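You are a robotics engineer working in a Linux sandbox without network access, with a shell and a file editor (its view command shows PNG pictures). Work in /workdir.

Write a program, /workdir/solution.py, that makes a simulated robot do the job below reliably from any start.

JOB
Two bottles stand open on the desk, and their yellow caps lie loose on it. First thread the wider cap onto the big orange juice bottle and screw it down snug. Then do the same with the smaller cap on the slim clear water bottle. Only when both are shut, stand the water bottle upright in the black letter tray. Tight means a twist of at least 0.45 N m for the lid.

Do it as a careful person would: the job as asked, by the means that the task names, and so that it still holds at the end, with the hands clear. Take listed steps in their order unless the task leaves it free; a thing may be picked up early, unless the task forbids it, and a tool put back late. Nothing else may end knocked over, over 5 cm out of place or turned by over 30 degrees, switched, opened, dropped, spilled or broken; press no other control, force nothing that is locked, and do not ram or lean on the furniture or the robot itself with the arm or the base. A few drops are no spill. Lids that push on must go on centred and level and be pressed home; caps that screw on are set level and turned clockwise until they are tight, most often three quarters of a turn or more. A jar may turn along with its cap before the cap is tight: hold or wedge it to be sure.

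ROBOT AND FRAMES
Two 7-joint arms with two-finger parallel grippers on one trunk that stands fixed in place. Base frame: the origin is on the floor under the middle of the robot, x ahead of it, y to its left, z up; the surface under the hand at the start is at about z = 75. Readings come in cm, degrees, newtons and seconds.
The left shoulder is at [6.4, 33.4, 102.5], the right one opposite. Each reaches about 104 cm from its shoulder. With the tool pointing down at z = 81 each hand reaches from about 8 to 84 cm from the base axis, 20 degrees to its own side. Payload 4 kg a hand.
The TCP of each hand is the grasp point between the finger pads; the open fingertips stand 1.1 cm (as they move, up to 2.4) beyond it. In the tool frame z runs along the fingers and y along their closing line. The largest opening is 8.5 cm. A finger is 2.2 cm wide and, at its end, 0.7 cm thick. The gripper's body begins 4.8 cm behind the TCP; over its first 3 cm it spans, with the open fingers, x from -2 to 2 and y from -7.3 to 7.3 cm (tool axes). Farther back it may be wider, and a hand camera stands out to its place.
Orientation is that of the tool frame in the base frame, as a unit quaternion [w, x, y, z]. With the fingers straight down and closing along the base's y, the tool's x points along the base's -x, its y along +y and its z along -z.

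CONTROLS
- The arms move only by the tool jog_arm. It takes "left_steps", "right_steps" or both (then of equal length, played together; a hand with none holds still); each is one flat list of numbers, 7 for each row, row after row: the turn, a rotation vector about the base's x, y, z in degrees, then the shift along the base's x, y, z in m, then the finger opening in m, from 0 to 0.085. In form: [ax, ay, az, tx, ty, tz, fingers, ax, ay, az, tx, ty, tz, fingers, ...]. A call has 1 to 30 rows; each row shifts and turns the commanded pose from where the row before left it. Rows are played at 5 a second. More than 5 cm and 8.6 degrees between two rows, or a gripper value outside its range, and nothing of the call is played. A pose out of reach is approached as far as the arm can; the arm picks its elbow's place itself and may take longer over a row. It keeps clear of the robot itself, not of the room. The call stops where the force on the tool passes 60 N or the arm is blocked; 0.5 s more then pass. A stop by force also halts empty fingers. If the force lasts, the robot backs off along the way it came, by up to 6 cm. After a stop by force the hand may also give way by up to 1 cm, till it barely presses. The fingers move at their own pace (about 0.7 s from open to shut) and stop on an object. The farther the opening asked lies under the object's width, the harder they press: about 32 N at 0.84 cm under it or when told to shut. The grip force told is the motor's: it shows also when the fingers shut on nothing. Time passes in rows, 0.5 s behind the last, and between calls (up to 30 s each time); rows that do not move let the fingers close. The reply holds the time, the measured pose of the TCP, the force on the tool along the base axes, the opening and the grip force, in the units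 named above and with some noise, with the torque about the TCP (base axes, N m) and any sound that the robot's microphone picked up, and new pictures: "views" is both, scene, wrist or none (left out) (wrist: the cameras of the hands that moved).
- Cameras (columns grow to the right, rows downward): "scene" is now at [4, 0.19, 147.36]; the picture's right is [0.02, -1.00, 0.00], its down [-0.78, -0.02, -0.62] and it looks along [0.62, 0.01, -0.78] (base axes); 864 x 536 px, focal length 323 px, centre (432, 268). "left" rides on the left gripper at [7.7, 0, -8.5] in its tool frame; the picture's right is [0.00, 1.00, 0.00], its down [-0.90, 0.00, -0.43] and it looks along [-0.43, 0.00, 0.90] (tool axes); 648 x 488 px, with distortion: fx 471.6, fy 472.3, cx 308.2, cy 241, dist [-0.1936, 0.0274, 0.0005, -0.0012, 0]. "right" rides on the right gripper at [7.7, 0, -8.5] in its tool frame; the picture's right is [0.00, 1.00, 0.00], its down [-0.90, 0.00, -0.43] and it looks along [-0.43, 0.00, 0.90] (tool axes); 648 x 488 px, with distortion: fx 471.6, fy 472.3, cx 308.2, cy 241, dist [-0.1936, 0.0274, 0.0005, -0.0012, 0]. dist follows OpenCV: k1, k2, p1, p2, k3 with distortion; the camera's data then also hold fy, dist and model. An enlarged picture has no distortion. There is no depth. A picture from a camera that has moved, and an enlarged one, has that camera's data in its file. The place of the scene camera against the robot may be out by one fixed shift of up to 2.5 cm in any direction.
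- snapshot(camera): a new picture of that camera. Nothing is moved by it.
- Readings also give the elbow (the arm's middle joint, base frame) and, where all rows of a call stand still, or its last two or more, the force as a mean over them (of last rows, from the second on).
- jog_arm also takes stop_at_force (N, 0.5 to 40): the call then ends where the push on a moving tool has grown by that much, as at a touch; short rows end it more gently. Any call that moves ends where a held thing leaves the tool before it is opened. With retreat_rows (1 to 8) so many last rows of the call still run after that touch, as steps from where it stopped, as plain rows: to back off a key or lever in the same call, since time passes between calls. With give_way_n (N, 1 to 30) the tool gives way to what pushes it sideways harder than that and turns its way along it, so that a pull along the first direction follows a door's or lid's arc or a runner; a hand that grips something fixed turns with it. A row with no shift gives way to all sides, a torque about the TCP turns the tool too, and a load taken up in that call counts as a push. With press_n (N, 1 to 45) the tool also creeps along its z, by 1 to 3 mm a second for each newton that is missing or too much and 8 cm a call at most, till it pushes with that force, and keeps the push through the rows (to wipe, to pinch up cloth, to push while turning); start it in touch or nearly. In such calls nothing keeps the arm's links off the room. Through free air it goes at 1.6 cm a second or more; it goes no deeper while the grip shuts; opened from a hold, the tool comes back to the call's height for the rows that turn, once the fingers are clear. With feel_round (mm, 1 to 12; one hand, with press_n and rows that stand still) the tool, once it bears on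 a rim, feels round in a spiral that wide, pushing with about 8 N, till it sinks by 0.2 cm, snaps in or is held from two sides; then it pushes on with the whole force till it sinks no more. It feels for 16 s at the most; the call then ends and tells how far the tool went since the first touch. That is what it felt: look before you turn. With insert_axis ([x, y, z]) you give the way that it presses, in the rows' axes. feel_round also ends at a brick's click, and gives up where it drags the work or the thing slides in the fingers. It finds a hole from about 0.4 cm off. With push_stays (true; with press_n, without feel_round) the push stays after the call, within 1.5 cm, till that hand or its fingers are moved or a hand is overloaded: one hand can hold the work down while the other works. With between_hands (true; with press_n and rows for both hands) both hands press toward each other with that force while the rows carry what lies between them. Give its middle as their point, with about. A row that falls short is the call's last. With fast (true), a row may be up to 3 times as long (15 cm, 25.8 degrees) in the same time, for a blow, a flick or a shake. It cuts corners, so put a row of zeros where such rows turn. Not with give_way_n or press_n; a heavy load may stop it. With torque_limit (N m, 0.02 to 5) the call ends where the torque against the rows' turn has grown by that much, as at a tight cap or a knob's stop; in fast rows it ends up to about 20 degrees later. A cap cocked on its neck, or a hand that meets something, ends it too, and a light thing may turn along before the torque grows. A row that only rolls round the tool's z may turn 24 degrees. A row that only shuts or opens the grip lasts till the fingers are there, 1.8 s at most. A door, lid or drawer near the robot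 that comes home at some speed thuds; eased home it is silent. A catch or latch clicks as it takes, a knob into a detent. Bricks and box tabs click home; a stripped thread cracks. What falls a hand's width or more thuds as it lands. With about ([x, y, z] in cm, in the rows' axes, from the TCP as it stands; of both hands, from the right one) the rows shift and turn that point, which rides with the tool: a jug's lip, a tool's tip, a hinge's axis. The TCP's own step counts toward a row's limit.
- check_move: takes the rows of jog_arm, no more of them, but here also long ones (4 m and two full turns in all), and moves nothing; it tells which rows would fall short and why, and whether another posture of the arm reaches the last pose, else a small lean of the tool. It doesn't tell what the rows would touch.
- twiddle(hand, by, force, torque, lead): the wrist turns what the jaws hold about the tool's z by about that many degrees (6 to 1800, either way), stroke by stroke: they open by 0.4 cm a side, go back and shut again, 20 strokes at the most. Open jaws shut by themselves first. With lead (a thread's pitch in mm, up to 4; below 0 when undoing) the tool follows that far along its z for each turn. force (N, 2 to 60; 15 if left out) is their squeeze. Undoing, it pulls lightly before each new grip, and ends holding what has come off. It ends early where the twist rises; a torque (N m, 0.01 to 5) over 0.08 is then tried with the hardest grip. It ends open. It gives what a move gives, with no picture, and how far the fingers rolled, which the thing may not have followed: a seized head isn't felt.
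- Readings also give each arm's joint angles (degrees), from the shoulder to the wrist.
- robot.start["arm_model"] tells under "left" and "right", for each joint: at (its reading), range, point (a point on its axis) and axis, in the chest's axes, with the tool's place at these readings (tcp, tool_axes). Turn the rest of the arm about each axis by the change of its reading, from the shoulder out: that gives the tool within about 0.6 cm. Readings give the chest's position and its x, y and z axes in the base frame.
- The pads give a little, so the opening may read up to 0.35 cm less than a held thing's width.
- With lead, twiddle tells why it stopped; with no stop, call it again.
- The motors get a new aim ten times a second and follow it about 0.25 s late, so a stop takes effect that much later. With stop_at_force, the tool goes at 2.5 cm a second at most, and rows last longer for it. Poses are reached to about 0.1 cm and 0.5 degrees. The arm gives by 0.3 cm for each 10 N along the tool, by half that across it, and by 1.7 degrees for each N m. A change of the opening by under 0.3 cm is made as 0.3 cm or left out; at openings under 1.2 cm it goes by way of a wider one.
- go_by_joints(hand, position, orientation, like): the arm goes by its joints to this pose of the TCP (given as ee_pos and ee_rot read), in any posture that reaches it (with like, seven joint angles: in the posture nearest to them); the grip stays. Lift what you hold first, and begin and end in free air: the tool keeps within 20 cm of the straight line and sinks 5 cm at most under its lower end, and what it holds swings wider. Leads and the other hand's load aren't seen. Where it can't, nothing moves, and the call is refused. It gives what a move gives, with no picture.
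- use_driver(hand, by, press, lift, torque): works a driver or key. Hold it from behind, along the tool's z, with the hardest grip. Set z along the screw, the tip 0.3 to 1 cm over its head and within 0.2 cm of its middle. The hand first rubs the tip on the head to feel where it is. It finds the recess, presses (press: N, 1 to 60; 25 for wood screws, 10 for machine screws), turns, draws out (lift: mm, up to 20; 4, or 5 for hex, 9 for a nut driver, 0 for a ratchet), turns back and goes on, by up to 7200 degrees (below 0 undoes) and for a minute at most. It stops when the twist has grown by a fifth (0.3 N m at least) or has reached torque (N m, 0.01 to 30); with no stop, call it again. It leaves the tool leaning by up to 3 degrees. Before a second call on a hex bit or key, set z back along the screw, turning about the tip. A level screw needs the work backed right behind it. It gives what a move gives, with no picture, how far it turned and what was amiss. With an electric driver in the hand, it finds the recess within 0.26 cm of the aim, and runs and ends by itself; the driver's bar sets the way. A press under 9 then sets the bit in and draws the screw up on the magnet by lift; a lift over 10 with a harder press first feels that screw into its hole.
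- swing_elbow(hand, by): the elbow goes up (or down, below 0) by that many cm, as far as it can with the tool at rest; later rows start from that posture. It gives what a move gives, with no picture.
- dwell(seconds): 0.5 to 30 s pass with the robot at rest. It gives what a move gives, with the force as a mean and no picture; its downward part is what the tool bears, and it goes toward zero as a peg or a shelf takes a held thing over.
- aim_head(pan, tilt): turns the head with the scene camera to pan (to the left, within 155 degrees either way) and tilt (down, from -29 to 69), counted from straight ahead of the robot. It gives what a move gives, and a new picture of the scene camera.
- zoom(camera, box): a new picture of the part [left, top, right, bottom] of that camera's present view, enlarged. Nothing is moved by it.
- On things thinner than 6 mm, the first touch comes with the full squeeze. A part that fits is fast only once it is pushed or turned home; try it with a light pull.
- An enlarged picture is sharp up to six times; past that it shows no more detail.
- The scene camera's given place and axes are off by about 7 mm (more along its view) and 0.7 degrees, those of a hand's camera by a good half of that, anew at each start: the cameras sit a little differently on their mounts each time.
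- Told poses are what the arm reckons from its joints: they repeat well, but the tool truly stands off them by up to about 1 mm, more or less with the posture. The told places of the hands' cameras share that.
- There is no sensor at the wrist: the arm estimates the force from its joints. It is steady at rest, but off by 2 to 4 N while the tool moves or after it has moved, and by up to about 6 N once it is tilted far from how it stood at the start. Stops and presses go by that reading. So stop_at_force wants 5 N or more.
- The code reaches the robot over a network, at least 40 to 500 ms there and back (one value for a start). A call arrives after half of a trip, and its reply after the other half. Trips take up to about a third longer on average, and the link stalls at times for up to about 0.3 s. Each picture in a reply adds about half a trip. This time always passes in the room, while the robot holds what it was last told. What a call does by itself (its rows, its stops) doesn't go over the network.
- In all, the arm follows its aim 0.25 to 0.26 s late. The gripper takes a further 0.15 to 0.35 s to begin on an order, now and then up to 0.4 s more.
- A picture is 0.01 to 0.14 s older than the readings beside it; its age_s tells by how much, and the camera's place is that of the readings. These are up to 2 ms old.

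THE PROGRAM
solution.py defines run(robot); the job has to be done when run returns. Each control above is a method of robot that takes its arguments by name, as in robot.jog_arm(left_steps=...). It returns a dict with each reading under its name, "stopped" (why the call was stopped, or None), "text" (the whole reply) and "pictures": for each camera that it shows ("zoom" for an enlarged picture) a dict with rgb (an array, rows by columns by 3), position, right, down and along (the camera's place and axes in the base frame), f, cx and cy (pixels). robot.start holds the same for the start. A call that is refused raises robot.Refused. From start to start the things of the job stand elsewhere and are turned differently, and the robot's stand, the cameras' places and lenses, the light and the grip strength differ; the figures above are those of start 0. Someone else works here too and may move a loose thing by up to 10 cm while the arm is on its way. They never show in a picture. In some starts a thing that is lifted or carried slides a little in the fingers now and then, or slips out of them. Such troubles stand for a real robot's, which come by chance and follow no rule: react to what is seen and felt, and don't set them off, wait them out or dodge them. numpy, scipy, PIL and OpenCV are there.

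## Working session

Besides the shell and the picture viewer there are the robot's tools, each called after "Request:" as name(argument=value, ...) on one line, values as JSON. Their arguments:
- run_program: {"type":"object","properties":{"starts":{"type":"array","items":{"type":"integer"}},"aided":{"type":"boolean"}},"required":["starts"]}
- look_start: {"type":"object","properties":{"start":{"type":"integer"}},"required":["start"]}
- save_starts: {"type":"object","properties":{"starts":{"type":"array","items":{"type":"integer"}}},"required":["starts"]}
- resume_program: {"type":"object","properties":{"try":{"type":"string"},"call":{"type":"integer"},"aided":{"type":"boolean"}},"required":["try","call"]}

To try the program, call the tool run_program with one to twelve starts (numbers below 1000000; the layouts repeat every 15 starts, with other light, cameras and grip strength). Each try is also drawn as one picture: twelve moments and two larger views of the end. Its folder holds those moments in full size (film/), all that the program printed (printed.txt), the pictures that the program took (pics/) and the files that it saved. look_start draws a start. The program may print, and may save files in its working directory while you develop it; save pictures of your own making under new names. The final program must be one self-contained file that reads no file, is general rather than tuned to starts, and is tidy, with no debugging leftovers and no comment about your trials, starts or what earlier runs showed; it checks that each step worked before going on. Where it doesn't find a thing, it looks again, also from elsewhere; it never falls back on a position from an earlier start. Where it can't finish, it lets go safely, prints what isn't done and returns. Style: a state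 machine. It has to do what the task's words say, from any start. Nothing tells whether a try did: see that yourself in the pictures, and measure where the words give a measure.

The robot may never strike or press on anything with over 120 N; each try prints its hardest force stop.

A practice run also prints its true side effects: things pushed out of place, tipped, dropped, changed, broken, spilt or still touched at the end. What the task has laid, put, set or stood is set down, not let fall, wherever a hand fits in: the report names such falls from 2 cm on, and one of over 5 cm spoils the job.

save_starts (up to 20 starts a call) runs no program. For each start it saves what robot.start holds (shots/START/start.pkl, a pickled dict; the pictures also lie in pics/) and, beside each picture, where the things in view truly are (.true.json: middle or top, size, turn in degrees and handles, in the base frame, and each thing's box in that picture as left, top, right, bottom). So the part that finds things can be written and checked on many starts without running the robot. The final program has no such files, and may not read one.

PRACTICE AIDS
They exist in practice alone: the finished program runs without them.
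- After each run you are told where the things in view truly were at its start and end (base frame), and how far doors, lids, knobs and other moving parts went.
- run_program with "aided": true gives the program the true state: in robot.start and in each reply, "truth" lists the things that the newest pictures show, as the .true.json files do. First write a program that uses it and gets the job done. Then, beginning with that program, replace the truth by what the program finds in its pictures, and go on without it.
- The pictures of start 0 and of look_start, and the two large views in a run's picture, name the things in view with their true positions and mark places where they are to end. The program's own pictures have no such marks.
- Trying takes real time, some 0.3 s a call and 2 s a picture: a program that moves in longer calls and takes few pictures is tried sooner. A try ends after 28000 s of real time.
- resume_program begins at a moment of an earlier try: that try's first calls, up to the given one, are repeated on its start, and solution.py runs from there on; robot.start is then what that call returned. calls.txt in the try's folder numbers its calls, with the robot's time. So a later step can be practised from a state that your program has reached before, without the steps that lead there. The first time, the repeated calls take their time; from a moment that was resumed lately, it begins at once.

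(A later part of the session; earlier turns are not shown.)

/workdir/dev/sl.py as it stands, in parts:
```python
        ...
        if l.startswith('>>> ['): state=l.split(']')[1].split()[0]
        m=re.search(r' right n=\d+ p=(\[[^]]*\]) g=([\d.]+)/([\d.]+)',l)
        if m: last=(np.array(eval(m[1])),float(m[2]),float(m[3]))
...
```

Request:
run_program(starts=[2,5,6,8,12,14,24,25,28,18,19,22], aided=true)

```text
start 2: the program ran to its end; ended at 452 s after 215 calls; force stops 0; side effects: none; picture: runs/024_start2/film.png
truly, at the start (base frame, cm): orange juice bottle middle [46.5, -17.1, 85.4], turned -67.0 degrees; water bottle middle [67.1, -0.6, 85.6], turned 97.0 degrees; letter tray top [59.9, 24.0, 75.4], turned -115.0 degrees; lid middle [40.0, -5.0, 75.6], turned 90.0 degrees; letter tray middle [59.9, 24.0, 78.2], turned -115.0 degrees; lid middle [42.0, -29.0, 75.7], turned 90.0 degrees
truly, at the end (base frame, cm): orange juice bottle middle [46.4, -17.2, 85.4], turned -69.0 degrees; water bottle middle [59.2, 24.2, 86.0], turned 82.0 degrees
[0 s] survey
[21 s] choose [ 46.2 -17.3] [66.9 -1.1] [ 41.3 -29.4] [39.7 -5.7]
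[21 s] steady
[71 s] fetch_cap
[98 s] seat_cap
[118 s] screw_down
[146 s] tighten
The wide cap is on the juice bottle, tightened with 0.78 N m.
[168 s] let_go
[189 s] choose [ 46.2 -17.2] [66.9 -1.1] [39.7 -5.7]
[189 s] bring_near
[224 s] choose [ 46.2 -17.2] [57. -3.] [39.7 -5.7]
[224 s] steady
[273 s] fetch_cap
[298 s] seat_cap
[309 s] screw_down
[322 s] tighten
The small cap is on the water bottle, tightened with 0.69 N m.
[352 s] let_go
[372 s] choose [ 46.2 -17.2] [56.9 -2.8]
[372 s] stow
[423 s] survey
[446 s] choose [ 46.1 -17.7] [59.1 23.8]
[446 s] finish
Both bottles are shut, and the water bottle stands in the tray.

start 5: the program ran to its end; ended at 421 s after 209 calls; force stops 0; side effects: none; picture: runs/024_start5/film.png
truly, at the start (base frame, cm): orange juice bottle middle [47.5, -18.6, 85.4], turned -78.0 degrees; water bottle middle [68.8, 12.8, 85.6], turned 172.0 degrees; letter tray top [38.0, 30.3, 75.4], turned -131.0 degrees; lid middle [37.0, -29.0, 75.7], turned 90.0 degrees; lid middle [35.0, -5.0, 75.6], turned 90.0 degrees; letter tray middle [38.0, 30.3, 78.2], turned -131.0 degrees
truly, at the end (base frame, cm): orange juice bottle middle [47.6, -18.7, 85.4], turned -78.0 degrees; water bottle middle [39.9, 32.2, 86.0], turned 166.0 degrees; letter tray top [38.0, 30.3, 75.4], turned -131.0 degrees; lid middle [39.9, 32.2, 96.4], turned -137.0 degrees
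[0 s] survey
[20 s] choose [ 47.7 -18.8] [69.4 12.9] [ 37.3 -29. ] [35.4 -5.2]
[20 s] steady
[66 s] fetch_cap
[93 s] seat_cap
SLIDE 0.34
[118 s] screw_down
[130 s] tighten
The wide cap is on the juice bottle, tightened with 0.71 N m.
[152 s] let_go
[172 s] choose [ 47.5 -18.7] [69.4 12.9] [35.4 -5.2]
[172 s] bring_near
[205 s] choose [ 47.5 -18.7] [54.  3.] [35.4 -5.2]
[205 s] steady
[252 s] fetch_cap
[275 s] seat_cap
[290 s] screw_down
[301 s] tighten
The small cap is on the water bottle, tightened with 0.72 N m.
[327 s] let_go
[346 s] choose [ 47.5 -18.7] [53.7  2.8]
[346 s] stow
[395 s] survey
[417 s] choose [ 47.8 -18.7] [40.3 32.1]
[417 s] finish
Both bottles are shut, and the water bottle stands in the tray.

start 6: the program ran to its end; ended at 715 s after 357 calls; force stops 3, the hardest at 100 N; side effects: none; picture: runs/024_start6/film.png
truly, at the start (base frame, cm): orange juice bottle middle [53.4, -26.3, 85.4], turned -46.0 degrees; water bottle middle [62.6, 6.6, 85.6], turned 127.0 degrees; letter tray top [60.8, 36.4, 75.4], turned -148.0 degrees; lid middle [40.0, 0.0, 75.6], turned 90.0 degrees; lid middle [42.0, -24.0, 75.7], turned 90.0 degrees; letter tray middle [60.8, 36.4, 78.2], turned -148.0 degrees
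truly, at the end (base frame, cm): orange juice bottle middle [54.6, -26.9, 85.4], turned -45.0 degrees; water bottle middle [60.1, 34.0, 86.0], turned 125.0 degrees; lid middle [60.1, 34.0, 96.4], turned -133.0 degrees; lid middle [54.6, -26.9, 95.4], turned 166.0 degrees
[0 s] survey
[24 s] choose [ 53.2 -26.3] [62.5  6.6] [ 41.9 -23.9] [39.9  0. ]
[24 s] steady
[67 s] fetch_cap
fetch_cap: stopped in row 7 (right hand): the force on the tool passed its limit at 79 N (the readings are from after the stop) (hand on the other arm); the commanded pose is now the measured one
[78 s] recover
[97 s] survey
[124 s] choose [ 53.6 -26.3] [62.5  6.6] [ 41.9 -23.9] [39.9  0. ]
[124 s] steady
[169 s] fetch_cap
fetch_cap: stopped in row 6 (right hand): the force on the tool passed its limit at 60 N (the readings are from after the stop) (hand on the other arm); the commanded pose is now the measured one
[180 s] recover
[197 s] survey
[226 s] choose [ 53.8 -26.5] [62.5  6.6] [ 41.9 -23.9] [39.9 -0. ]
[226 s] steady
[272 s] fetch_cap
fetch_cap: stopped in row 8 (right hand): the force on the tool passed its limit at 100 N (the readings are from after the stop) (hand on the other arm); the commanded pose is now the measured one
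[283 s] recover
[302 s] survey
[329 s] choose [ 54.4 -26.5] [62.5  6.6] [ 41.9 -23.9] [39.9 -0. ]
[329 s] steady
[376 s] fetch_cap
[400 s] seat_cap
[411 s] screw_down
[423 s] tighten
The wide cap is on the juice bottle, tightened with 0.71 N m.
[443 s] let_go
[465 s] choose [ 54.5 -26.7] [62.5  6.6] [39.9 -0. ]
[465 s] bring_near
[504 s] choose [ 54.5 -26.7] [54.  0.] [39.9 -0. ]
[504 s] steady
[549 s] fetch_cap
[571 s] seat_cap
[582 s] screw_down
[595 s] tighten
The small cap is on the water bottle, tightened with 0.75 N m.
[617 s] let_go
[637 s] choose [ 54.5 -26.7] [53.8 -0.4]
[637 s] stow
[689 s] survey
[710 s] choose [ 54.4 -26.8] [60.2 33.7]
[710 s] finish
Both bottles are shut, and the water bottle stands in the tray.

start 8: the program ran to its end; ended at 565 s after 251 calls; force stops 0; side effects: water broken; picture: runs/024_start8/film.png
truly, at the start (base frame, cm): orange juice bottle middle [63.0, -27.2, 85.4], turned -12.0 degrees; water bottle middle [45.9, 6.2, 85.6], turned 167.0 degrees; letter tray top [49.1, 37.5, 75.4], turned 89.0 degrees; lid middle [42.0, -34.0, 75.7], turned 90.0 degrees; lid middle [40.0, -10.0, 75.6], turned 90.0 degrees
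truly, at the end (base frame, cm): orange juice bottle middle [63.2, -27.2, 85.4], turned -7.0 degrees; water bottle middle [46.0, 6.2, 85.6], turned 165.0 degrees; letter tray top [49.1, 37.5, 75.4], turned 89.0 degrees
[0 s] survey
[27 s] choose [ 62.9 -27. ] [45.7  6.2] [ 41.9 -33.7] [39.8 -9.8]
[27 s] steady
[77 s] fetch_cap
[104 s] seat_cap
[120 s] screw_down
[132 s] tighten
The wide cap is on the juice bottle, tightened with 0.70 N m.
[158 s] let_go
[181 s] choose [ 63.2 -27.2] [45.7  6.2] [39.8 -9.8]
[181 s] steady
steady: the hand missed the water bottle
[233 s] recover
[243 s] survey
[272 s] choose [ 63.  -26.9] [46.1  6.3] [39.8 -9.8]
[272 s] steady
steady: the hand missed the water bottle
[311 s] recover
[322 s] survey
[350 s] choose [ 63.  -26.8] [46.   6.2] [39.8 -9.9]
[350 s] steady
steady: the hand missed the water bottle
[388 s] recover
[398 s] survey
[426 s] choose [ 63.  -26.9] [46.   6.2] [39.8 -9.8]
[426 s] steady
steady: the hand missed the water bottle
[464 s] recover
[474 s] survey
[503 s] choose [ 63.  -26.8] [46.1  6.3] [39.8 -9.8]
[503 s] steady
steady: the hand missed the water bottle
[541 s] give_up
Not done: the water bottle isn't shut tight; the water bottle doesn't stand in the tray.

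start 12: the program ran to its end; ended at 417 s after 212 calls; force stops 0; side effects: none; picture: runs/024_start12/film.png
truly, at the start (base frame, cm): orange juice bottle middle [50.4, -30.6, 85.4], turned 134.0 degrees; water bottle middle [60.5, -5.6, 85.6], turned -144.0 degrees; letter tray top [59.3, 26.4, 75.4], turned 129.0 degrees; lid middle [37.0, -34.0, 75.7], turned 90.0 degrees; lid middle [35.0, -10.0, 75.6], turned 90.0 degrees
truly, at the end (base frame, cm): orange juice bottle middle [50.8, -30.8, 85.4], turned 135.0 degrees; water bottle middle [59.8, 25.8, 86.0], turned -162.0 degrees; letter tray top [59.3, 26.4, 75.4], turned 129.0 degrees; lid middle [50.8, -30.8, 95.4], turned -173.0 degrees
[0 s] survey
[22 s] choose [ 50.  -30.4] [59.9 -5.5] [ 36.6 -33.7] [ 34.3 -10.1]
[22 s] steady
[66 s] fetch_cap
[93 s] seat_cap
[106 s] screw_down
[118 s] tighten
The wide cap is on the juice bottle, tightened with 0.82 N m.
[140 s] let_go
[161 s] choose [ 50.6 -30.9] [59.9 -5.5] [ 34.3 -10.1]
[161 s] steady
[215 s] fetch_cap
[240 s] seat_cap
SLIDE 0.26
[266 s] screw_down
[278 s] tighten
The small cap is on the water bottle, tightened with 0.60 N m.
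[325 s] let_go
[345 s] choose [ 50.6 -30.9] [60.5 -5.8]
[345 s] stow
[396 s] survey
[414 s] choose [ 50.3 -30.5] [59.6 25.8]
[414 s] finish
Both bottles are shut, and the water bottle stands in the tray.

start 14: the program ran to its end; ended at 561 s after 298 calls; force stops 0; side effects: none; picture: runs/024_start14/film.png
truly, at the start (base frame, cm): orange juice bottle middle [61.2, -29.3, 85.4], turned 129.0 degrees; water bottle middle [60.1, 12.1, 85.6], turned 61.0 degrees; letter tray top [56.0, 34.8, 75.4], turned 100.0 degrees; lid middle [35.0, -5.0, 75.6], turned 90.0 degrees; lid middle [37.0, -29.0, 75.7], turned 90.0 degrees
truly, at the end (base frame, cm): orange juice bottle middle [60.9, -29.4, 85.4], turned 126.0 degrees; water bottle middle [53.9, 3.1, 85.6], turned 59.0 degrees; letter tray top [56.0, 34.8, 75.4], turned 100.0 degrees
[0 s] survey
[26 s] choose [ 61.1 -29.5] [60.3 11.9] [ 36.9 -29.2] [35.1 -5.2]
[26 s] steady
[71 s] fetch_cap
[96 s] seat_cap
[112 s] screw_down
[125 s] tighten
The wide cap is on the juice bottle, tightened with 0.66 N m.
[148 s] let_go
[167 s] choose [ 60.9 -29.5] [60.3 11.9] [35.1 -5.2]
[167 s] bring_near
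[208 s] choose [ 60.9 -29.5] [54.  3.] [35.1 -5.2]
[208 s] steady
[258 s] fetch_cap
fetch_cap: stopped in row 13 (right hand): the held thing left the tool; the commanded pose is now the measured one
[281 s] recover
[298 s] survey
survey: the small cap isn't to be found
[358 s] recover
[358 s] survey
survey: the small cap isn't to be found
[407 s] recover
[407 s] survey
survey: the small cap isn't to be found
[455 s] recover
[455 s] survey
survey: the small cap isn't to be found
[505 s] recover
[505 s] survey
survey: the small cap isn't to be found
[556 s] give_up
Not done: the water bottle isn't shut tight; the water bottle doesn't stand in the tray.

start 24: the program ran to its end; ended at 512 s after 249 calls; force stops 0; side effects: none; picture: runs/024_start24/film.png
truly, at the start (base frame, cm): orange juice bottle middle [72.7, -30.8, 85.4], turned 157.0 degrees; water bottle middle [68.7, 9.7, 85.6], turned -116.0 degrees; letter tray top [61.4, 36.3, 75.4], turned 78.0 degrees; lid middle [45.0, -5.0, 75.6], turned 90.0 degrees
truly, at the end (base frame, cm): orange juice bottle middle [73.0, -31.7, 85.4], turned 159.0 degrees; water bottle middle [60.1, 37.8, 86.0], turned -128.0 degrees; letter tray top [61.4, 36.3, 75.4], turned 78.0 degrees; lid middle [60.1, 37.8, 96.4], turned 53.0 degrees
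[0 s] survey
[24 s] choose [ 72.6 -31.1] [68.8  9.3] [ 47.  -29.3] [45.2 -5.3]
[24 s] bring_near
[50 s] choose [ 66. -33.] [68.8  9.3] [ 47.  -29.3] [45.2 -5.3]
[50 s] steady
[87 s] fetch_cap
[111 s] seat_cap
SLIDE 0.13
[124 s] screw_down
[138 s] tighten
The wide cap is on the juice bottle, tightened with 0.68 N m.
[163 s] let_go
[186 s] choose [ 66.3 -33. ] [68.8  9.3] [45.2 -5.3]
[186 s] bring_near
[223 s] choose [ 66.3 -33. ] [54.  3.] [45.2 -5.3]
[223 s] steady
[278 s] fetch_cap
[305 s] seat_cap
[324 s] screw_down
[355 s] tighten
The small cap is on the water bottle, tightened with 0.61 N m.
[386 s] let_go
[406 s] choose [ 66.3 -33. ] [54.  3.]
[406 s] put_back
[440 s] choose [ 72.6 -31.1] [54.  3.]
[440 s] stow
[486 s] survey
[507 s] choose [ 72.5 -31.5] [60.1 37.7]
[507 s] finish
Both bottles are shut, and the water bottle stands in the tray.

start 25: the program ran to its end; ended at 534 s after 226 calls; force stops 0; side effects: none; picture: runs/024_start25/film.png
truly, at the start (base frame, cm): orange juice bottle middle [42.8, -6.7, 85.4], turned 164.0 degrees; water bottle middle [30.4, 7.7, 85.6], turned -71.0 degrees; letter tray top [38.2, 39.5, 75.4], turned 55.0 degrees; lid middle [35.0, -5.0, 75.6], turned 90.0 degrees; letter tray middle [38.2, 39.5, 78.2], turned 55.0 degrees; lid middle [37.0, -29.0, 75.7], turned 90.0 degrees
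truly, at the end (base frame, cm): orange juice bottle middle [42.5, -6.8, 85.4], turned 162.0 degrees; water bottle middle [38.4, 41.2, 86.0], turned -89.0 degrees; letter tray top [38.2, 39.5, 75.4], turned 55.0 degrees; lid middle [38.4, 41.2, 96.4], turned -116.0 degrees; letter tray middle [38.2, 39.5, 78.3], turned 55.0 degrees
[0 s] survey
[24 s] choose [42.5 -6.5] [30.   7.8] [ 36.7 -28.6] [34.5 -4.8]
[24 s] steady
[77 s] fetch_cap
[107 s] seat_cap
[118 s] screw_down
[132 s] tighten
The wide cap is on the juice bottle, tightened with 0.71 N m.
[156 s] let_go
[178 s] choose [42.5 -6.7] [30.   7.8] [34.5 -4.8]
[178 s] lay_out_cap
[231 s] choose [42.5 -6.7] [30.   7.8] [ 36. -21.]
[231 s] steady
[291 s] fetch_cap
[320 s] seat_cap
[340 s] screw_down
[375 s] tighten
The small cap is on the water bottle, tightened with 0.67 N m.
[423 s] let_go
[444 s] choose [42.5 -6.7] [29.9  7.7]
[444 s] stow
[503 s] survey
[529 s] choose [42.1 -6.5] [38.4 40.5]
[529 s] finish
Both bottles are shut, and the water bottle stands in the tray.

start 28: the program ran to its end; ended at 634 s after 313 calls; force stops 0; side effects: none; picture: runs/024_start28/film.png
truly, at the start (base frame, cm): orange juice bottle middle [78.2, -6.3, 85.4], turned 135.0 degrees; water bottle middle [67.1, 14.3, 85.6], turned 12.0 degrees; letter tray top [37.3, 27.3, 75.4], turned -7.0 degrees; lid middle [35.0, -5.0, 75.6], turned 90.0 degrees; lid middle [37.0, -29.0, 75.7], turned 90.0 degrees; letter tray middle [37.3, 27.3, 78.2], turned -7.0 degrees
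truly, at the end (base frame, cm): orange juice bottle middle [77.3, -5.8, 85.4], turned 125.0 degrees; water bottle middle [40.2, 28.6, 86.0], turned -8.0 degrees; letter tray top [37.3, 27.3, 75.4], turned -7.0 degrees; lid middle [40.2, 28.6, 96.4], turned -129.0 degrees
truly, parts that move: clamp jaw slides from 0 (shut) to 32 (open) mm: -0 at the start, -0 to -0 on the way, -0 at the end
[0 s] survey
[25 s] choose [78.  -5.8] [66.9 14.8] [ 37.1 -28.3] [34.7 -4.4]
[25 s] bring_near
[59 s] choose [ 63. -15.] [66.9 14.8] [ 37.1 -28.3] [34.7 -4.4]
[59 s] steady
[110 s] fetch_cap
[136 s] seat_cap
[151 s] screw_down
[156 s] tighten
[239 s] screw_down
[246 s] tighten
The wide cap is on the juice bottle, tightened with 0.73 N m.
[265 s] let_go
[286 s] choose [ 62.8 -15.2] [66.9 14.8] [34.7 -4.4]
[286 s] bring_near
[327 s] choose [ 62.8 -15.2] [51. -3.] [34.7 -4.4]
[327 s] steady
[380 s] fetch_cap
[403 s] seat_cap
SLIDE 0.1
[421 s] screw_down
[433 s] tighten
The small cap is on the water bottle, tightened with 0.80 N m.
[467 s] let_go
[486 s] choose [ 62.8 -15.2] [50.6 -3. ]
[486 s] put_back
put_back: no clear way for the arm
[494 s] recover
[494 s] survey
[510 s] choose [ 62.7 -14.8] [50.4 -2.5]
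[510 s] put_back
[554 s] choose [78.  -5.8] [50.4 -2.5]
[554 s] stow
[608 s] survey
[629 s] choose [76.8 -5.9] [40.4 29.2]
[629 s] finish
Both bottles are shut, and the water bottle stands in the tray.

start 18: the program ran to its end; ended at 504 s after 259 calls; force stops 0; side effects: water tipped; spilled 242 ml or g; something was spilt; picture: runs/024_start18/film.png
truly, at the start (base frame, cm): orange juice bottle middle [59.1, -36.9, 85.4], turned 178.0 degrees; water bottle middle [73.8, 5.0, 85.6], turned -173.0 degrees; letter tray top [43.2, 36.9, 75.4], turned -35.0 degrees; lid middle [42.0, -24.0, 75.7], turned 90.0 degrees; lid middle [40.0, 0.0, 75.6], turned 90.0 degrees
truly, at the end (base frame, cm): orange juice bottle middle [59.0, -36.9, 85.4], turned 178.0 degrees; water bottle middle [51.6, -2.9, 78.2], turned 105.0 degrees; letter tray top [43.2, 36.9, 75.4], turned -35.0 degrees; lid middle [59.0, -36.9, 95.4], turned -115.0 degrees
[0 s] survey
[26 s] choose [ 58.8 -36.7] [73.4  5. ] [ 41.4 -24. ] [39.5 -0.1]
[26 s] steady
[74 s] fetch_cap
[102 s] seat_cap
[121 s] screw_down
[133 s] tighten
The wide cap is on the juice bottle, tightened with 0.72 N m.
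[158 s] let_go
[179 s] choose [ 59.  -37.1] [73.4  5. ] [39.5 -0.1]
[179 s] bring_near
[219 s] choose [ 59.  -37.1] [57. -3.] [39.5 -0.1]
[219 s] steady
steady: the water bottle isn't to be seen
[238 s] recover
[238 s] survey
survey: the water bottle isn't to be found
[289 s] recover
[289 s] survey
survey: the water bottle isn't to be found
[341 s] recover
[341 s] survey
survey: the water bottle isn't to be found
[393 s] recover
[393 s] survey
survey: the water bottle isn't to be found
[445 s] recover
[445 s] survey
survey: the water bottle isn't to be found
[499 s] give_up
Not done: the water bottle isn't shut tight; the water bottle doesn't stand in the tray.

start 19: the program ran to its end; ended at 533 s after 225 calls; force stops 0; side effects: none; picture: runs/024_start19/film.png
truly, at the start (base frame, cm): orange juice bottle middle [44.8, -41.7, 85.4], turned -157.0 degrees; water bottle middle [35.5, 3.1, 85.6], turned -116.0 degrees; letter tray top [57.8, 19.8, 75.4], turned -177.0 degrees; letter tray middle [57.8, 19.8, 78.2], turned -177.0 degrees; lid middle [40.0, -5.0, 75.6], turned 90.0 degrees
truly, at the end (base frame, cm): orange juice bottle middle [45.0, -41.8, 85.4], turned -158.0 degrees; water bottle middle [58.0, 20.5, 86.0], turned -116.0 degrees; letter tray top [57.8, 19.8, 75.4], turned -177.0 degrees; lid middle [45.0, -41.8, 95.4], turned 71.0 degrees
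[0 s] survey
[21 s] choose [ 45.  -41.7] [35.9  3. ] [ 42.4 -29.2] [40.3 -4.9]
[21 s] lay_out_cap
[66 s] choose [ 45.  -41.7] [35.9  3. ] [ 36. -27.] [40.3 -4.9]
[66 s] steady
[125 s] fetch_cap
[158 s] seat_cap
SLIDE -0.15
[195 s] screw_down
[208 s] tighten
The wide cap is on the juice bottle, tightened with 0.72 N m.
[230 s] let_go
[253 s] choose [ 45.  -41.8] [35.9  3. ] [40.3 -4.9]
[253 s] lay_out_cap
[301 s] choose [ 45.  -41.8] [35.9  3. ] [45. -9.]
[301 s] steady
[345 s] fetch_cap
[372 s] seat_cap
[391 s] screw_down
[405 s] tighten
The small cap is on the water bottle, tightened with 0.80 N m.
[426 s] let_go
[447 s] choose [ 45.  -41.8] [35.7  3.1]
[447 s] stow
[503 s] survey
[527 s] choose [ 45.1 -41.7] [58.2 20.7]
[527 s] finish
Both bottles are shut, and the water bottle stands in the tray.

start 22: the program ran to its end; ended at 473 s after 220 calls; force stops 0; side effects: none; picture: runs/024_start22/film.png
truly, at the start (base frame, cm): orange juice bottle middle [49.5, 1.5, 85.4], turned -151.0 degrees; water bottle middle [60.6, 4.3, 85.6], turned -81.0 degrees; letter tray top [56.3, 35.5, 75.4], turned 157.0 degrees; lid middle [35.0, -5.0, 75.6], turned 90.0 degrees; lid middle [37.0, -29.0, 75.7], turned 90.0 degrees; letter tray middle [56.3, 35.5, 78.2], turned 157.0 degrees
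truly, at the end (base frame, cm): orange juice bottle middle [49.6, 1.5, 85.4], turned -157.0 degrees; water bottle middle [55.1, 36.4, 86.0], turned -84.0 degrees; letter tray top [56.3, 35.5, 75.4], turned 157.0 degrees; lid middle [55.1, 36.4, 96.4], turned -98.0 degrees
[0 s] survey
[24 s] choose [49.3  1.1] [60.3  3.9] [ 36.6 -29.2] [34.6 -5. ]
[24 s] steady
[71 s] fetch_cap
[99 s] seat_cap
[119 s] screw_down
[131 s] tighten
The wide cap is on the juice bottle, tightened with 0.58 N m.
[154 s] let_go
[173 s] choose [49.6  1.6] [60.3  3.9] [34.6 -5. ]
[173 s] bring_near
[214 s] choose [49.6  1.6] [ 60. -12.] [34.6 -5. ]
[214 s] steady
[268 s] fetch_cap
[293 s] seat_cap
[307 s] screw_down
[319 s] tighten
The small cap is on the water bottle, tightened with 0.70 N m.
[368 s] let_go
[387 s] choose [49.6  1.6] [ 59.8 -12.2]
[387 s] stow
[444 s] survey
[468 s] choose [49.4  1.1] [55.4 36.2]
[468 s] finish
Both bottles are shut, and the water bottle stands in the tray.
```

```bash
cd /workdir && awk '/>>> \[179 s\] bring/{p=1} />>> \[238 s\]/{p=0} p' runs/024_start18/log.txt | cut -c1-330 | sed 's/right n=/n=/; s/(l .*)//'
```

```text
>>> [179 s] bring_near
#89 go_by_joints [-110.0, 18.0, -88.0, 81.0, 18.0, 98.0, 159.0] t=184.2 n=0 p=[29.97, -57.97, 116.01] g=8.51/0.0 F=[1.9, -0.3, 1.7] Tz=0.12 q=[-106, 20, -86, 80, 20, 98, 158] 
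#90 go_by_joints [29.0, 41.0, 0.0, 41.0, 15.0, 78.0, 143.0] t=191.9 left n=0 p=[70.12, 6.33, 111.03] g=8.51/0.0 F=[1.6, 0.6, -2.0] Tz=0.18 q=[28, 41, -4, 41, 18, 78, 142] (r [29.99, -57.98, 116.0] 8.51 Fz=0.8 Tz=0.11)
#91 jog_arm {} t=193.2 left n=3 p=[70.12, 6.32, 111.03] g=8.51/0.0 F=[1.7, 0.7, -1.9] Tz=0.18 q=[28, 41, -4, 41, 18, 78, 142] (r [29.98, -57.98, 116.0] 8.51 Fz=0.8 Tz=0.12)
#92 jog_arm {} t=195.2 left n=6 p=[72.72, 4.89, 103.41] g=8.51/0.0 F=[1.8, 1.1, 1.1] Tz=0.14 q=[28, 46, -1, 46, 16, 69, 141] (r [29.98, -57.98, 116.0] 8.51 Fz=0.8 Tz=0.11)
#93 jog_arm {} t=196.4 left n=3 p=[72.72, 4.81, 103.97] g=8.51/0.1 F=[1.3, 0.5, -0.6] Tz=0.24 q=[28, 46, -1, 44, 16, 70, 141] (r [29.98, -57.98, 116.0] 8.51 Fz=0.8 Tz=0.1)
#94 snapshot {'camera': 'left'}
#95 jog_arm {} t=198.3 left n=4 p=[73.56, 4.88, 100.49] g=8.51/0.1 F=[0.7, 1.0, -2.5] Tz=0.2 q=[28, 47, -1, 48, 17, 66, 140] (r [29.99, -57.98, 116.0] 8.51 Fz=0.8 Tz=0.12)
#96 snapshot {'camera': 'left'}
#97 jog_arm {'stop_at_force': 9.0} t=202.7 left n=17 p=[73.56, 4.88, 96.92] g=8.51/0.0 F=[1.1, 1.0, -2.4] Tz=0.11 q=[28, 48, -1, 52, 18, 60, 138] (r [29.98, -57.98, 116.0] 8.51 Fz=0.8 Tz=0.11)
#98 jog_arm {} t=204.8 left n=3 p=[73.56, 4.89, 96.95] g=2.64/38.7 F=[0.7, 1.4, -0.2] Tz=0.11 q=[28, 48, -1, 53, 18, 60, 138] (r [29.98, -57.98, 116.0] 8.51 Fz=0.8 Tz=0.11)
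#99 jog_arm {} t=206.3 left n=4 p=[73.62, 4.93, 98.4] g=2.6/38.8 F=[0.4, 1.6, -0.3] Tz=0.0 q=[28, 48, -1, 51, 17, 62, 139] (r [29.98, -57.98, 116.0] 8.51 Fz=0.8 Tz=0.11)
#100 jog_arm {} t=210.6 left n=18 p=[56.31, -3.12, 97.91] g=2.6/38.9 F=[1.1, 1.4, -3.1] Tz=0.14 q=[46, 34, 2, 77, 23, 55, 117] (r [29.98, -57.97, 116.0] 8.51 Fz=1.0 Tz=0.11)
      truth #100 water [59.8, -1.7, 85.8] yaw -173.0 tilt 19
#101 jog_arm {'stop_at_force': 7.0} t=212.1 left n=10 p=[56.35, -3.14, 97.92] g=2.6/38.8 F=[1.9, 1.4, -3.0] Tz=0.02 q=[46, 34, 2, 77, 22, 55, 117] (r [29.99, -57.98, 116.0] 8.51 Fz=1.3 Tz=0.12) || stopped in row 4 (left hand): the force on the tool changed by as much as was asked; the commanded pose now lies on the row's line, a
#102 jog_arm {'stop_at_force': 7.0} t=213.5 left n=10 p=[56.36, -3.15, 97.92] g=2.6/38.7 F=[1.7, 1.8, -3.4] Tz=0.08 q=[46, 34, 2, 76, 23, 55, 117] (r [29.99, -57.98, 116.0] 8.51 Fz=0.9 Tz=0.12) || stopped in row 4 (left hand): the force on the tool changed by as much as was asked; the commanded pose now lies on the row's line, a
#103 jog_arm {} t=215.6 left n=3 p=[56.36, -3.13, 97.93] g=8.51/0.0 F=[0.9, 1.2, -2.1] Tz=0.13 q=[46, 34, 2, 76, 23, 55, 117] (r [29.98, -57.98, 116.0] 8.51 Fz=0.8 Tz=0.11)
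      truth #103 water [51.6, -2.9, 78.2] yaw 105.0 tilt 90
#104 jog_arm {} t=217.3 left n=5 p=[56.35, -3.13, 103.52] g=8.51/0.0 F=[0.8, 0.8, -1.3] Tz=0.03 q=[45, 32, 0, 70, 22, 64, 120] (r [29.98, -57.98, 116.0] 8.51 Fz=0.8 Tz=0.1)
#105 jog_arm {} t=219.0 left n=5 p=[56.35, -3.08, 110.98] g=8.51/0.0 F=[-0.6, 2.2, -1.0] Tz=-0.03 q=[45, 31, -1, 58, 21, 76, 125] (r [29.98, -57.98, 116.0] 8.51 Fz=0.8 Tz=0.1)
>>> [219 s] choose [ 59.  -37.1] [57. -3.] [39.5 -0.1]
>>> [219 s] steady
#106 go_by_joints [70.0, -18.0, 92.0, 81.0, 18.0, 98.0, 159.0] t=224.5 left n=0 p=[29.92, 57.99, 115.98] g=8.51/0.0 F=[-0.1, 0.9, -0.3] Tz=0.09 q=[65, -20, 86, 83, 20, 98, 159] (r [29.98, -57.98, 116.0] 8.51 Fz=0.4 Tz=0.13)
#107 go_by_joints [30.0, 38.0, -0.0, 41.0, -0.0, 101.0, -90.0] t=237.8 n=0 p=[54.78, -4.33, 110.95] g=8.51/0.0 F=[0.5, 1.0, 2.8] Tz=0.12 q=[30, 38, -1, 41, 1, 102, -90] 
#108 snapshot {'camera': 'right'}
>>> steady: the water bottle isn't to be seen
```

```bash
cd /workdir && awk '/>>> \[181 s\] steady/{p=1} />>> \[243 s\]/{p=0} p' runs/024_start8/log.txt | cut -c1-300; echo; awk '/>>> \[258 s\]/{p=1} />>> \[358 s\]/{p=0} p' runs/024_start14/log.txt | cut -c1-300 | head -50
```

```text
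>>> [181 s] steady
#88 go_by_joints [17.0, 18.0, 88.0, 81.0, 162.0, -98.0, 23.0] t=187.2 left n=0 p=[30.0, 58.05, 116.02] g=8.53/0.1 F=[1.0, 1.4, -0.1] Tz=-0.05 q=[22, 15, 91, 82, 165, -98, 22] (r [62.31, -27.37, 110.91] 8.53 Fz=0.5 Tz=-0.1)
#89 go_by_joints [45.0, 36.0, -0.0, 44.0, -0.0, 100.0, -90.0] t=196.9 right n=0 p=[45.76, 6.14, 111.0] g=8.53/0.0 F=[0.5, -1.3, -0.8] Tz=-0.02 q=[44, 36, 0, 44, 0, 100, -90] (l [30.03, 58.01, 116.01] 8.53 Fz=-0.7 Tz=-0.12)
#90 snapshot {'camera': 'right'}
#91 jog_arm {} t=199.7 right n=5 p=[46.01, 6.25, 103.46] g=8.53/0.1 F=[-1.6, 0.5, 0.2] Tz=-0.1 q=[44, 36, 0, 58, 0, 86, -90] (l [30.02, 58.02, 116.01] 8.53 Fz=-0.7 Tz=-0.11)
#92 snapshot {'camera': 'right'}
#93 jog_arm {} t=204.0 right n=12 p=[45.94, 6.33, 103.55] g=8.53/0.0 F=[0.1, -0.3, 0.4] Tz=-0.08 q=[21, 47, -62, 57, 41, 95, 66] (l [30.03, 58.01, 116.01] 8.53 Fz=-0.7 Tz=-0.06)
#94 snapshot {'camera': 'right'}
#95 go_by_joints [-39.0, 39.0, -23.0, 94.0, -53.0, 93.0, -49.0] t=220.6 left n=0 p=[47.51, 23.12, 108.99] g=8.53/0.0 F=[2.4, 2.4, -2.0] Tz=-0.32 q=[-39, 39, -24, 94, -52, 93, -49] (r [45.94, 6.32, 103.55] 8.53 Fz=1.0 Tz=-0.25)
#96 jog_arm {} t=223.5 left n=11 p=[46.6, 13.23, 98.18] g=8.53/0.1 F=[3.5, 1.7, -2.6] Tz=-0.78 q=[-30, 49, -25, 105, -58, 74, -34] (r [45.94, 6.32, 103.55] 8.53 Fz=1.0 Tz=-0.21)
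#97 snapshot {'camera': 'right'}
#98 jog_arm {} t=225.9 left n=7 p=[46.01, 6.31, 95.19] g=8.53/0.0 F=[1.5, 2.5, -1.9] Tz=-0.12 q=[-23, 52, -27, 109, -65, 65, -29] (r [45.94, 6.31, 103.55] 8.53 Fz=1.1 Tz=-0.22)
#99 snapshot {'camera': 'right'}
#100 jog_arm {} t=227.8 left n=4 p=[45.88, 6.28, 92.8] g=8.53/0.1 F=[2.5, 2.7, -1.6] Tz=-0.4 q=[-22, 55, -26, 109, -65, 63, -26] (r [45.94, 6.31, 103.55] 8.53 Fz=1.2 Tz=-0.18)
#101 jog_arm {} t=229.1 left n=3 p=[46.02, 6.27, 92.66] g=8.53/0.0 F=[1.9, 2.6, -2.6] Tz=-0.53 q=[-22, 56, -26, 108, -65, 64, -26] (r [45.94, 6.32, 103.55] 8.53 Fz=0.8 Tz=-0.19)
#102 snapshot {'camera': 'right'}
#103 jog_arm {} t=231.1 left n=3 p=[46.02, 6.27, 92.67] g=4.63/0.0 F=[1.8, 2.6, -2.5] Tz=-0.53 q=[-22, 56, -26, 108, -65, 64, -26] (r [45.94, 6.32, 103.55] 8.53 Fz=0.8 Tz=-0.2)
#104 jog_arm {} t=232.9 left n=3 p=[45.99, 6.32, 92.7] g=3.12/40.6 F=[1.9, 3.3, 0.7] Tz=-0.2 q=[-22, 56, -26, 108, -65, 64, -26] (r [45.93, 6.32, 103.55] 8.53 Fz=0.8 Tz=-0.19) || heard: crack
>>> steady: the hand missed the water bottle
>>> [233 s] recover
#105 jog_arm {} t=234.6 right n=5 p=[45.91, 6.25, 110.94] g=8.53/0.1 F=[-1.0, -0.7, -1.9] Tz=-0.16 q=[26, 45, -60, 42, 40, 106, 71] (l [45.99, 6.35, 92.68] 2.84 Fz=0.4 Tz=-0.18)
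#106 jog_arm {} t=236.6 left n=3 p=[45.98, 6.27, 92.64] g=8.53/0.1 F=[2.3, 3.1, -3.0] Tz=-0.25 q=[-22, 56, -26, 108, -65, 64, -26] (r [45.92, 6.24, 110.93] 8.53 Fz=-1.9 Tz=-0.17)
#107 jog_arm {} t=238.1 left n=4 p=[46.03, 6.33, 95.17] g=8.53/0.1 F=[2.1, 2.6, -2.1] Tz=-0.39 q=[-23, 52, -27, 109, -65, 65, -29] (r [45.92, 6.24, 110.92] 8.53 Fz=-1.9 Tz=-0.17)
#108 jog_arm {} t=240.2 left n=7 p=[46.56, 13.25, 98.19] g=8.53/0.0 F=[2.6, 2.5, -1.3] Tz=-0.26 q=[-29, 48, -24, 105, -58, 74, -34] (r [45.92, 6.24, 110.92] 8.53 Fz=-2.0 Tz=-0.15)
#109 jog_arm {} t=243.1 left n=11 p=[47.58, 23.12, 108.96] g=8.53/0.1 F=[2.1, 3.9, -3.5] Tz=-0.37 q=[-38, 40, -22, 93, -53, 94, -48] (r [45.92, 6.24, 110.92] 8.53 Fz=-2.0 Tz=-0.16)

>>> [258 s] fetch_cap
#123 jog_arm {} t=259.5 right n=3 p=[53.78, 3.44, 103.56] g=5.39/0.0 F=[0.8, 1.0, 2.6] Tz=0.1 q=[53, 46, 44, 46, -31, 96, -75] (l [53.93, 3.18, 92.72] 4.03 Fz=21.4 Tz=0.53)
#124 jog_arm {} t=262.1 right n=10 p=[35.13, -5.19, 103.46] g=5.39/0.1 F=[1.2, 1.2, 2.3] Tz=0.1 q=[82, 18, 51, 94, -14, 76, -82] (l [53.93, 3.18, 92.72] 4.03 Fz=21.2 Tz=0.43)
#125 snapshot {'camera': 'right'}
#126 jog_arm {} t=265.8 right n=12 p=[35.13, -5.18, 103.47] g=5.39/0.0 F=[-0.8, 2.0, 2.0] Tz=0.06 q=[-5, 41, -90, 91, 41, 89, 42] (l [53.97, 3.21, 92.7] 4.03 Fz=20.8 Tz=0.38)
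#127 snapshot {'camera': 'right'}
#128 jog_arm {} t=267.3 right n=3 p=[35.14, -5.18, 103.47] g=5.39/0.1 F=[-0.2, 1.2, 1.3] Tz=0.15 q=[-5, 44, -92, 91, 44, 91, 52] (l [53.97, 3.21, 92.7] 4.03 Fz=20.7 Tz=0.46)
#129 jog_arm {} t=268.6 right n=3 p=[34.86, -5.01, 103.48] g=5.39/0.1 F=[-0.1, 0.9, 2.1] Tz=-0.08 q=[-4, 43, -92, 91, 43, 91, 52] (l [53.97, 3.21, 92.7] 4.03 Fz=20.6 Tz=0.52)
#130 jog_arm {} t=271.2 right n=10 p=[34.8, -5.01, 83.44] g=5.39/0.1 F=[-1.7, -0.3, 1.1] Tz=0.15 q=[0, 57, -76, 111, 62, 68, 38] (l [53.97, 3.2, 92.7] 4.03 Fz=20.4 Tz=0.56)
#131 snapshot {'camera': 'right'}
#132 jog_arm {} t=272.8 right n=4 p=[34.85, -4.99, 80.48] g=5.39/0.1 F=[-2.1, 0.1, 1.4] Tz=0.07 q=[2, 60, -74, 112, 66, 65, 36] (l [53.96, 3.18, 92.7] 4.03 Fz=21.2 Tz=0.56)
#133 jog_arm {'stop_at_force': 9.0} t=276.5 right n=15 p=[34.88, -5.07, 77.56] g=5.39/0.0 F=[0.6, 0.6, 1.3] Tz=0.01 q=[3, 62, -70, 113, 70, 62, 34] (l [53.96, 3.18, 92.7] 4.03 Fz=21.1 Tz=0.51)
#134 jog_arm {} t=278.3 right n=3 p=[34.84, -5.06, 77.58] g=3.11/25.7 F=[1.3, 0.1, 3.8] Tz=0.01 q=[3, 62, -70, 113, 70, 62, 34] (l [53.96, 3.18, 92.69] 4.03 Fz=20.9 Tz=0.39)
#135 snapshot {'camera': 'right'}
#136 jog_arm {} t=281.4 right n=15 p=[34.82, -5.02, 103.07] g=0.0/14.8 F=[1.9, 2.0, 2.1] Tz=-0.03 q=[-5, 44, -92, 92, 44, 90, 52] (l [53.96, 3.17, 92.69] 4.03 Fz=21.4 Tz=0.41) || heard: thud | stopped in row 13 (right hand): the held thing left the tool; the commanded pose is now the measured one
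      truth #136 lid3.2 [31.9, -2.6, 76.6] yaw 56.0 tilt 90
>>> fetch_cap: stopped in row 13 (right hand): the held thing left the tool; the commanded pose is now the measured one
>>> [281 s] recover
#137 jog_arm {} t=283.0 right n=3 p=[34.83, -5.01, 103.09] g=2.2/0.1 F=[1.9, 2.0, 1.9] Tz=-0.03 q=[-5, 44, -92, 92, 44, 90, 52] (l [53.96, 3.17, 92.69] 4.03 Fz=21.3 Tz=0.5)
#138 jog_arm {} t=284.6 right n=5 p=[34.8, -5.04, 110.98] g=2.2/0.1 F=[-0.9, 1.4, 0.5] Tz=-0.03 q=[-3, 40, -95, 79, 40, 101, 56] (l [53.96, 3.16, 92.69] 4.03 Fz=21.1 Tz=0.46)
#139 jog_arm {} t=286.6 right n=3 p=[34.79, -5.0, 111.0] g=8.47/0.1 F=[-1.1, 1.3, 0.5] Tz=0.01 q=[-3, 40, -95, 79, 40, 101, 56] (l [53.96, 3.16, 92.69] 4.03 Fz=21.0 Tz=0.42)
#140 jog_arm {'press_n': 1.8, 'insert_axis': [0, 0, -1]} t=289.7 left n=12 p=[53.88, 3.11, 92.73] g=3.99/26.1 F=[-0.9, -1.8, 3.1] Tz=0.64 q=[-5, 52, -7, 106, -88, 72, -22] (r [34.82, -5.01, 110.99] 8.47 Fz=0.6 Tz=0.0)
#141 jog_arm {} t=291.9 left n=3 p=[53.89, 3.11, 92.71] g=8.5/0.2 F=[-2.3, -1.8, -1.2] Tz=0.64 q=[-5, 52, -7, 106, -88, 72, -22] (r [34.82, -5.01, 110.99] 8.47 Fz=0.5 Tz=0.0)
#142 jog_arm {} t=293.4 left n=4 p=[53.74, 3.25, 95.04] g=8.5/0.0 F=[-1.0, -1.4, 0.5] Tz=0.31 q=[-6, 49, -8, 107, -88, 72, -24] (r [34.82, -5.01, 110.99] 8.47 Fz=0.5 Tz=-0.01)
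#143 jog_arm {} t=295.4 left n=7 p=[53.03, 10.16, 98.2] g=8.5/0.1 F=[-0.6, -1.6, -1.9] Tz=0.3 q=[-13, 45, -5, 107, -80, 78, -28] (r [34.82, -5.01, 110.99] 8.47 Fz=0.5 Tz=0.0)
#144 jog_arm {} t=298.2 left n=11 p=[52.14, 19.78, 109.0] g=8.5/0.1 F=[0.5, -2.4, 1.2] Tz=0.14 q=[-23, 34, -2, 100, -70, 92, -44] (r [34.82, -5.01, 110.99] 8.47 Fz=0.5 Tz=0.0)
>>> [298 s] survey
#145 go_by_joints [17.0, 18.0, 88.0, 81.0, -18.0, 98.0, -157.0] t=304.7 left n=0 p=[29.97, 58.0, 115.98] g=8.5/0.1 F=[2.1, -1.6, -0.1] Tz=-0.09 q=[23, 16, 93, 83, -16, 98, -157] (r [34.82, -5.01, 110.99] 8.47 Fz=0.8 Tz=0.05)
#146 go_by_joints [-110.0, 18.0, -88.0, 81.0, 18.0, 98.0, 159.0] t=310.6 right n=0 p=[29.98, -57.95, 116.0] g=8.47/0.0 F=[0.4, 0.4, 1.2] Tz=0.0 q=[-106, 20, -85, 80, 20, 98, 159] (l [29.98, 58.0, 115.97] 8.5 Fz=-1.2 Tz=-0.04)
#147 snapshot {'camera': 'scene'}
#148 zoom {'camera': 'scene', 'box': [564, 350, 864, 536]}
#149 zoom {'camera': 'scene', 'box': [356, 322, 656, 508]}
#150 zoom {'camera': 'scene', 'box': [166, 284, 466, 470]}
#151 zoom {'camera': 'scene', 'box': [569, 233, 799, 376]}
#152 zoom {'camera': 'scene', 'box': [404, 208, 634, 351]}
#153 zoom {'camera': 'scene', 'box': [256, 185, 486, 328]}
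#154 go_by_joints [7.0, 28.0, 0.0, 57.0, -0.0, 94.0, 142.0] t=318.3 right n=0 p=[56.82, -26.74, 111.02] g=8.47/0.0 F=[-0.4, -0.2, 2.0] Tz=0.08 q=[6, 28, -2, 57, 1, 94, 142] (l [29.97, 58.0, 115.97] 8.5 Fz=-0.7 Tz=0.04)
#155 snapshot {'camera': 'right'}
#156 go_by_joints [48.0, 8.0, -0.0, 86.0, 0.0, 86.0, 141.0] t=321.3 right n=0 p=[30.83, -5.66, 110.97] g=8.47/0.1 F=[0.3, 0.3, 1.7] Tz=0.1 q=[46, 8, -2, 86, 0, 86, 141] (l [29.97, 57.99, 115.97] 8.5 Fz=0.2 Tz=0.05)
#157 snapshot {'camera': 'right'}
#158 go_by_joints [54.0, 17.0, 0.0, 80.0, 21.0, 69.0, 122.0] t=323.5 right n=0 p=[44.34, 2.77, 111.01] g=8.47/0.1 F=[1.3, 1.1, 0.4] Tz=-0.1 q=[53, 17, -1, 79, 21, 69, 122] (l [29.97, 58.0, 115.98] 8.5 Fz=-0.7 Tz=0.05)
#159 snapshot {'camera': 'right'}
#160 go_by_joints [9.0, 1.0, -0.0, 76.0, 0.0, 104.0, 141.0] t=326.7 right n=0 p=[36.53, -28.0, 121.01] g=8.47/0.1 F=[-0.9, -1.2, 0.6] Tz=-0.09 q=[15, 0, 6, 76, 0, 103, 141] (l [29.98, 57.99, 115.97] 8.5 Fz=-1.0 Tz=0.02)
#161 snapshot {'camera': 'right'}
#162 go_by_joints [20.0, 20.0, -0.0, 57.0, 19.0, 87.0, 130.0] t=328.8 right n=0 p=[59.58, -24.67, 120.95] g=8.47/0.0 F=[0.8, 1.2, -0.2] Tz=0.02 q=[19, 20, -1, 57, 20, 87, 130] (l [29.97, 58.0, 115.97] 8.5 Fz=-0.6 Tz=0.03)
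#163 snapshot {'camera': 'right'}
#164 go_by_joints [42.0, 30.0, -0.0, 41.0, 19.0, 92.0, 134.0] t=331.6 right n=0 p=[56.55, -0.26, 120.99] g=8.47/0.0 F=[0.3, 0.1, 0.1] Tz=0.01 q=[42, 30, -2, 40, 20, 92, 134] (l [29.98, 58.0, 115.97] 8.5 Fz=-0.4 Tz=0.06)
#165 snapshot {'camera': 'right'}
#166 go_by_joints [47.0, 20.0, -0.0, 52.0, 0.0, 108.0, 142.0] t=334.3 right n=0 p=[36.12, -0.62, 121.0] g=8.47/0.1 F=[1.2, 0.0, 1.0] Tz=-0.02 q=[45, 20, -3, 51, 1, 109, 142] (l [29.97, 58.0, 115.98] 8.5 Fz=0.0 Tz=0.06)
#167 snapshot {'camera': 'right'}
```

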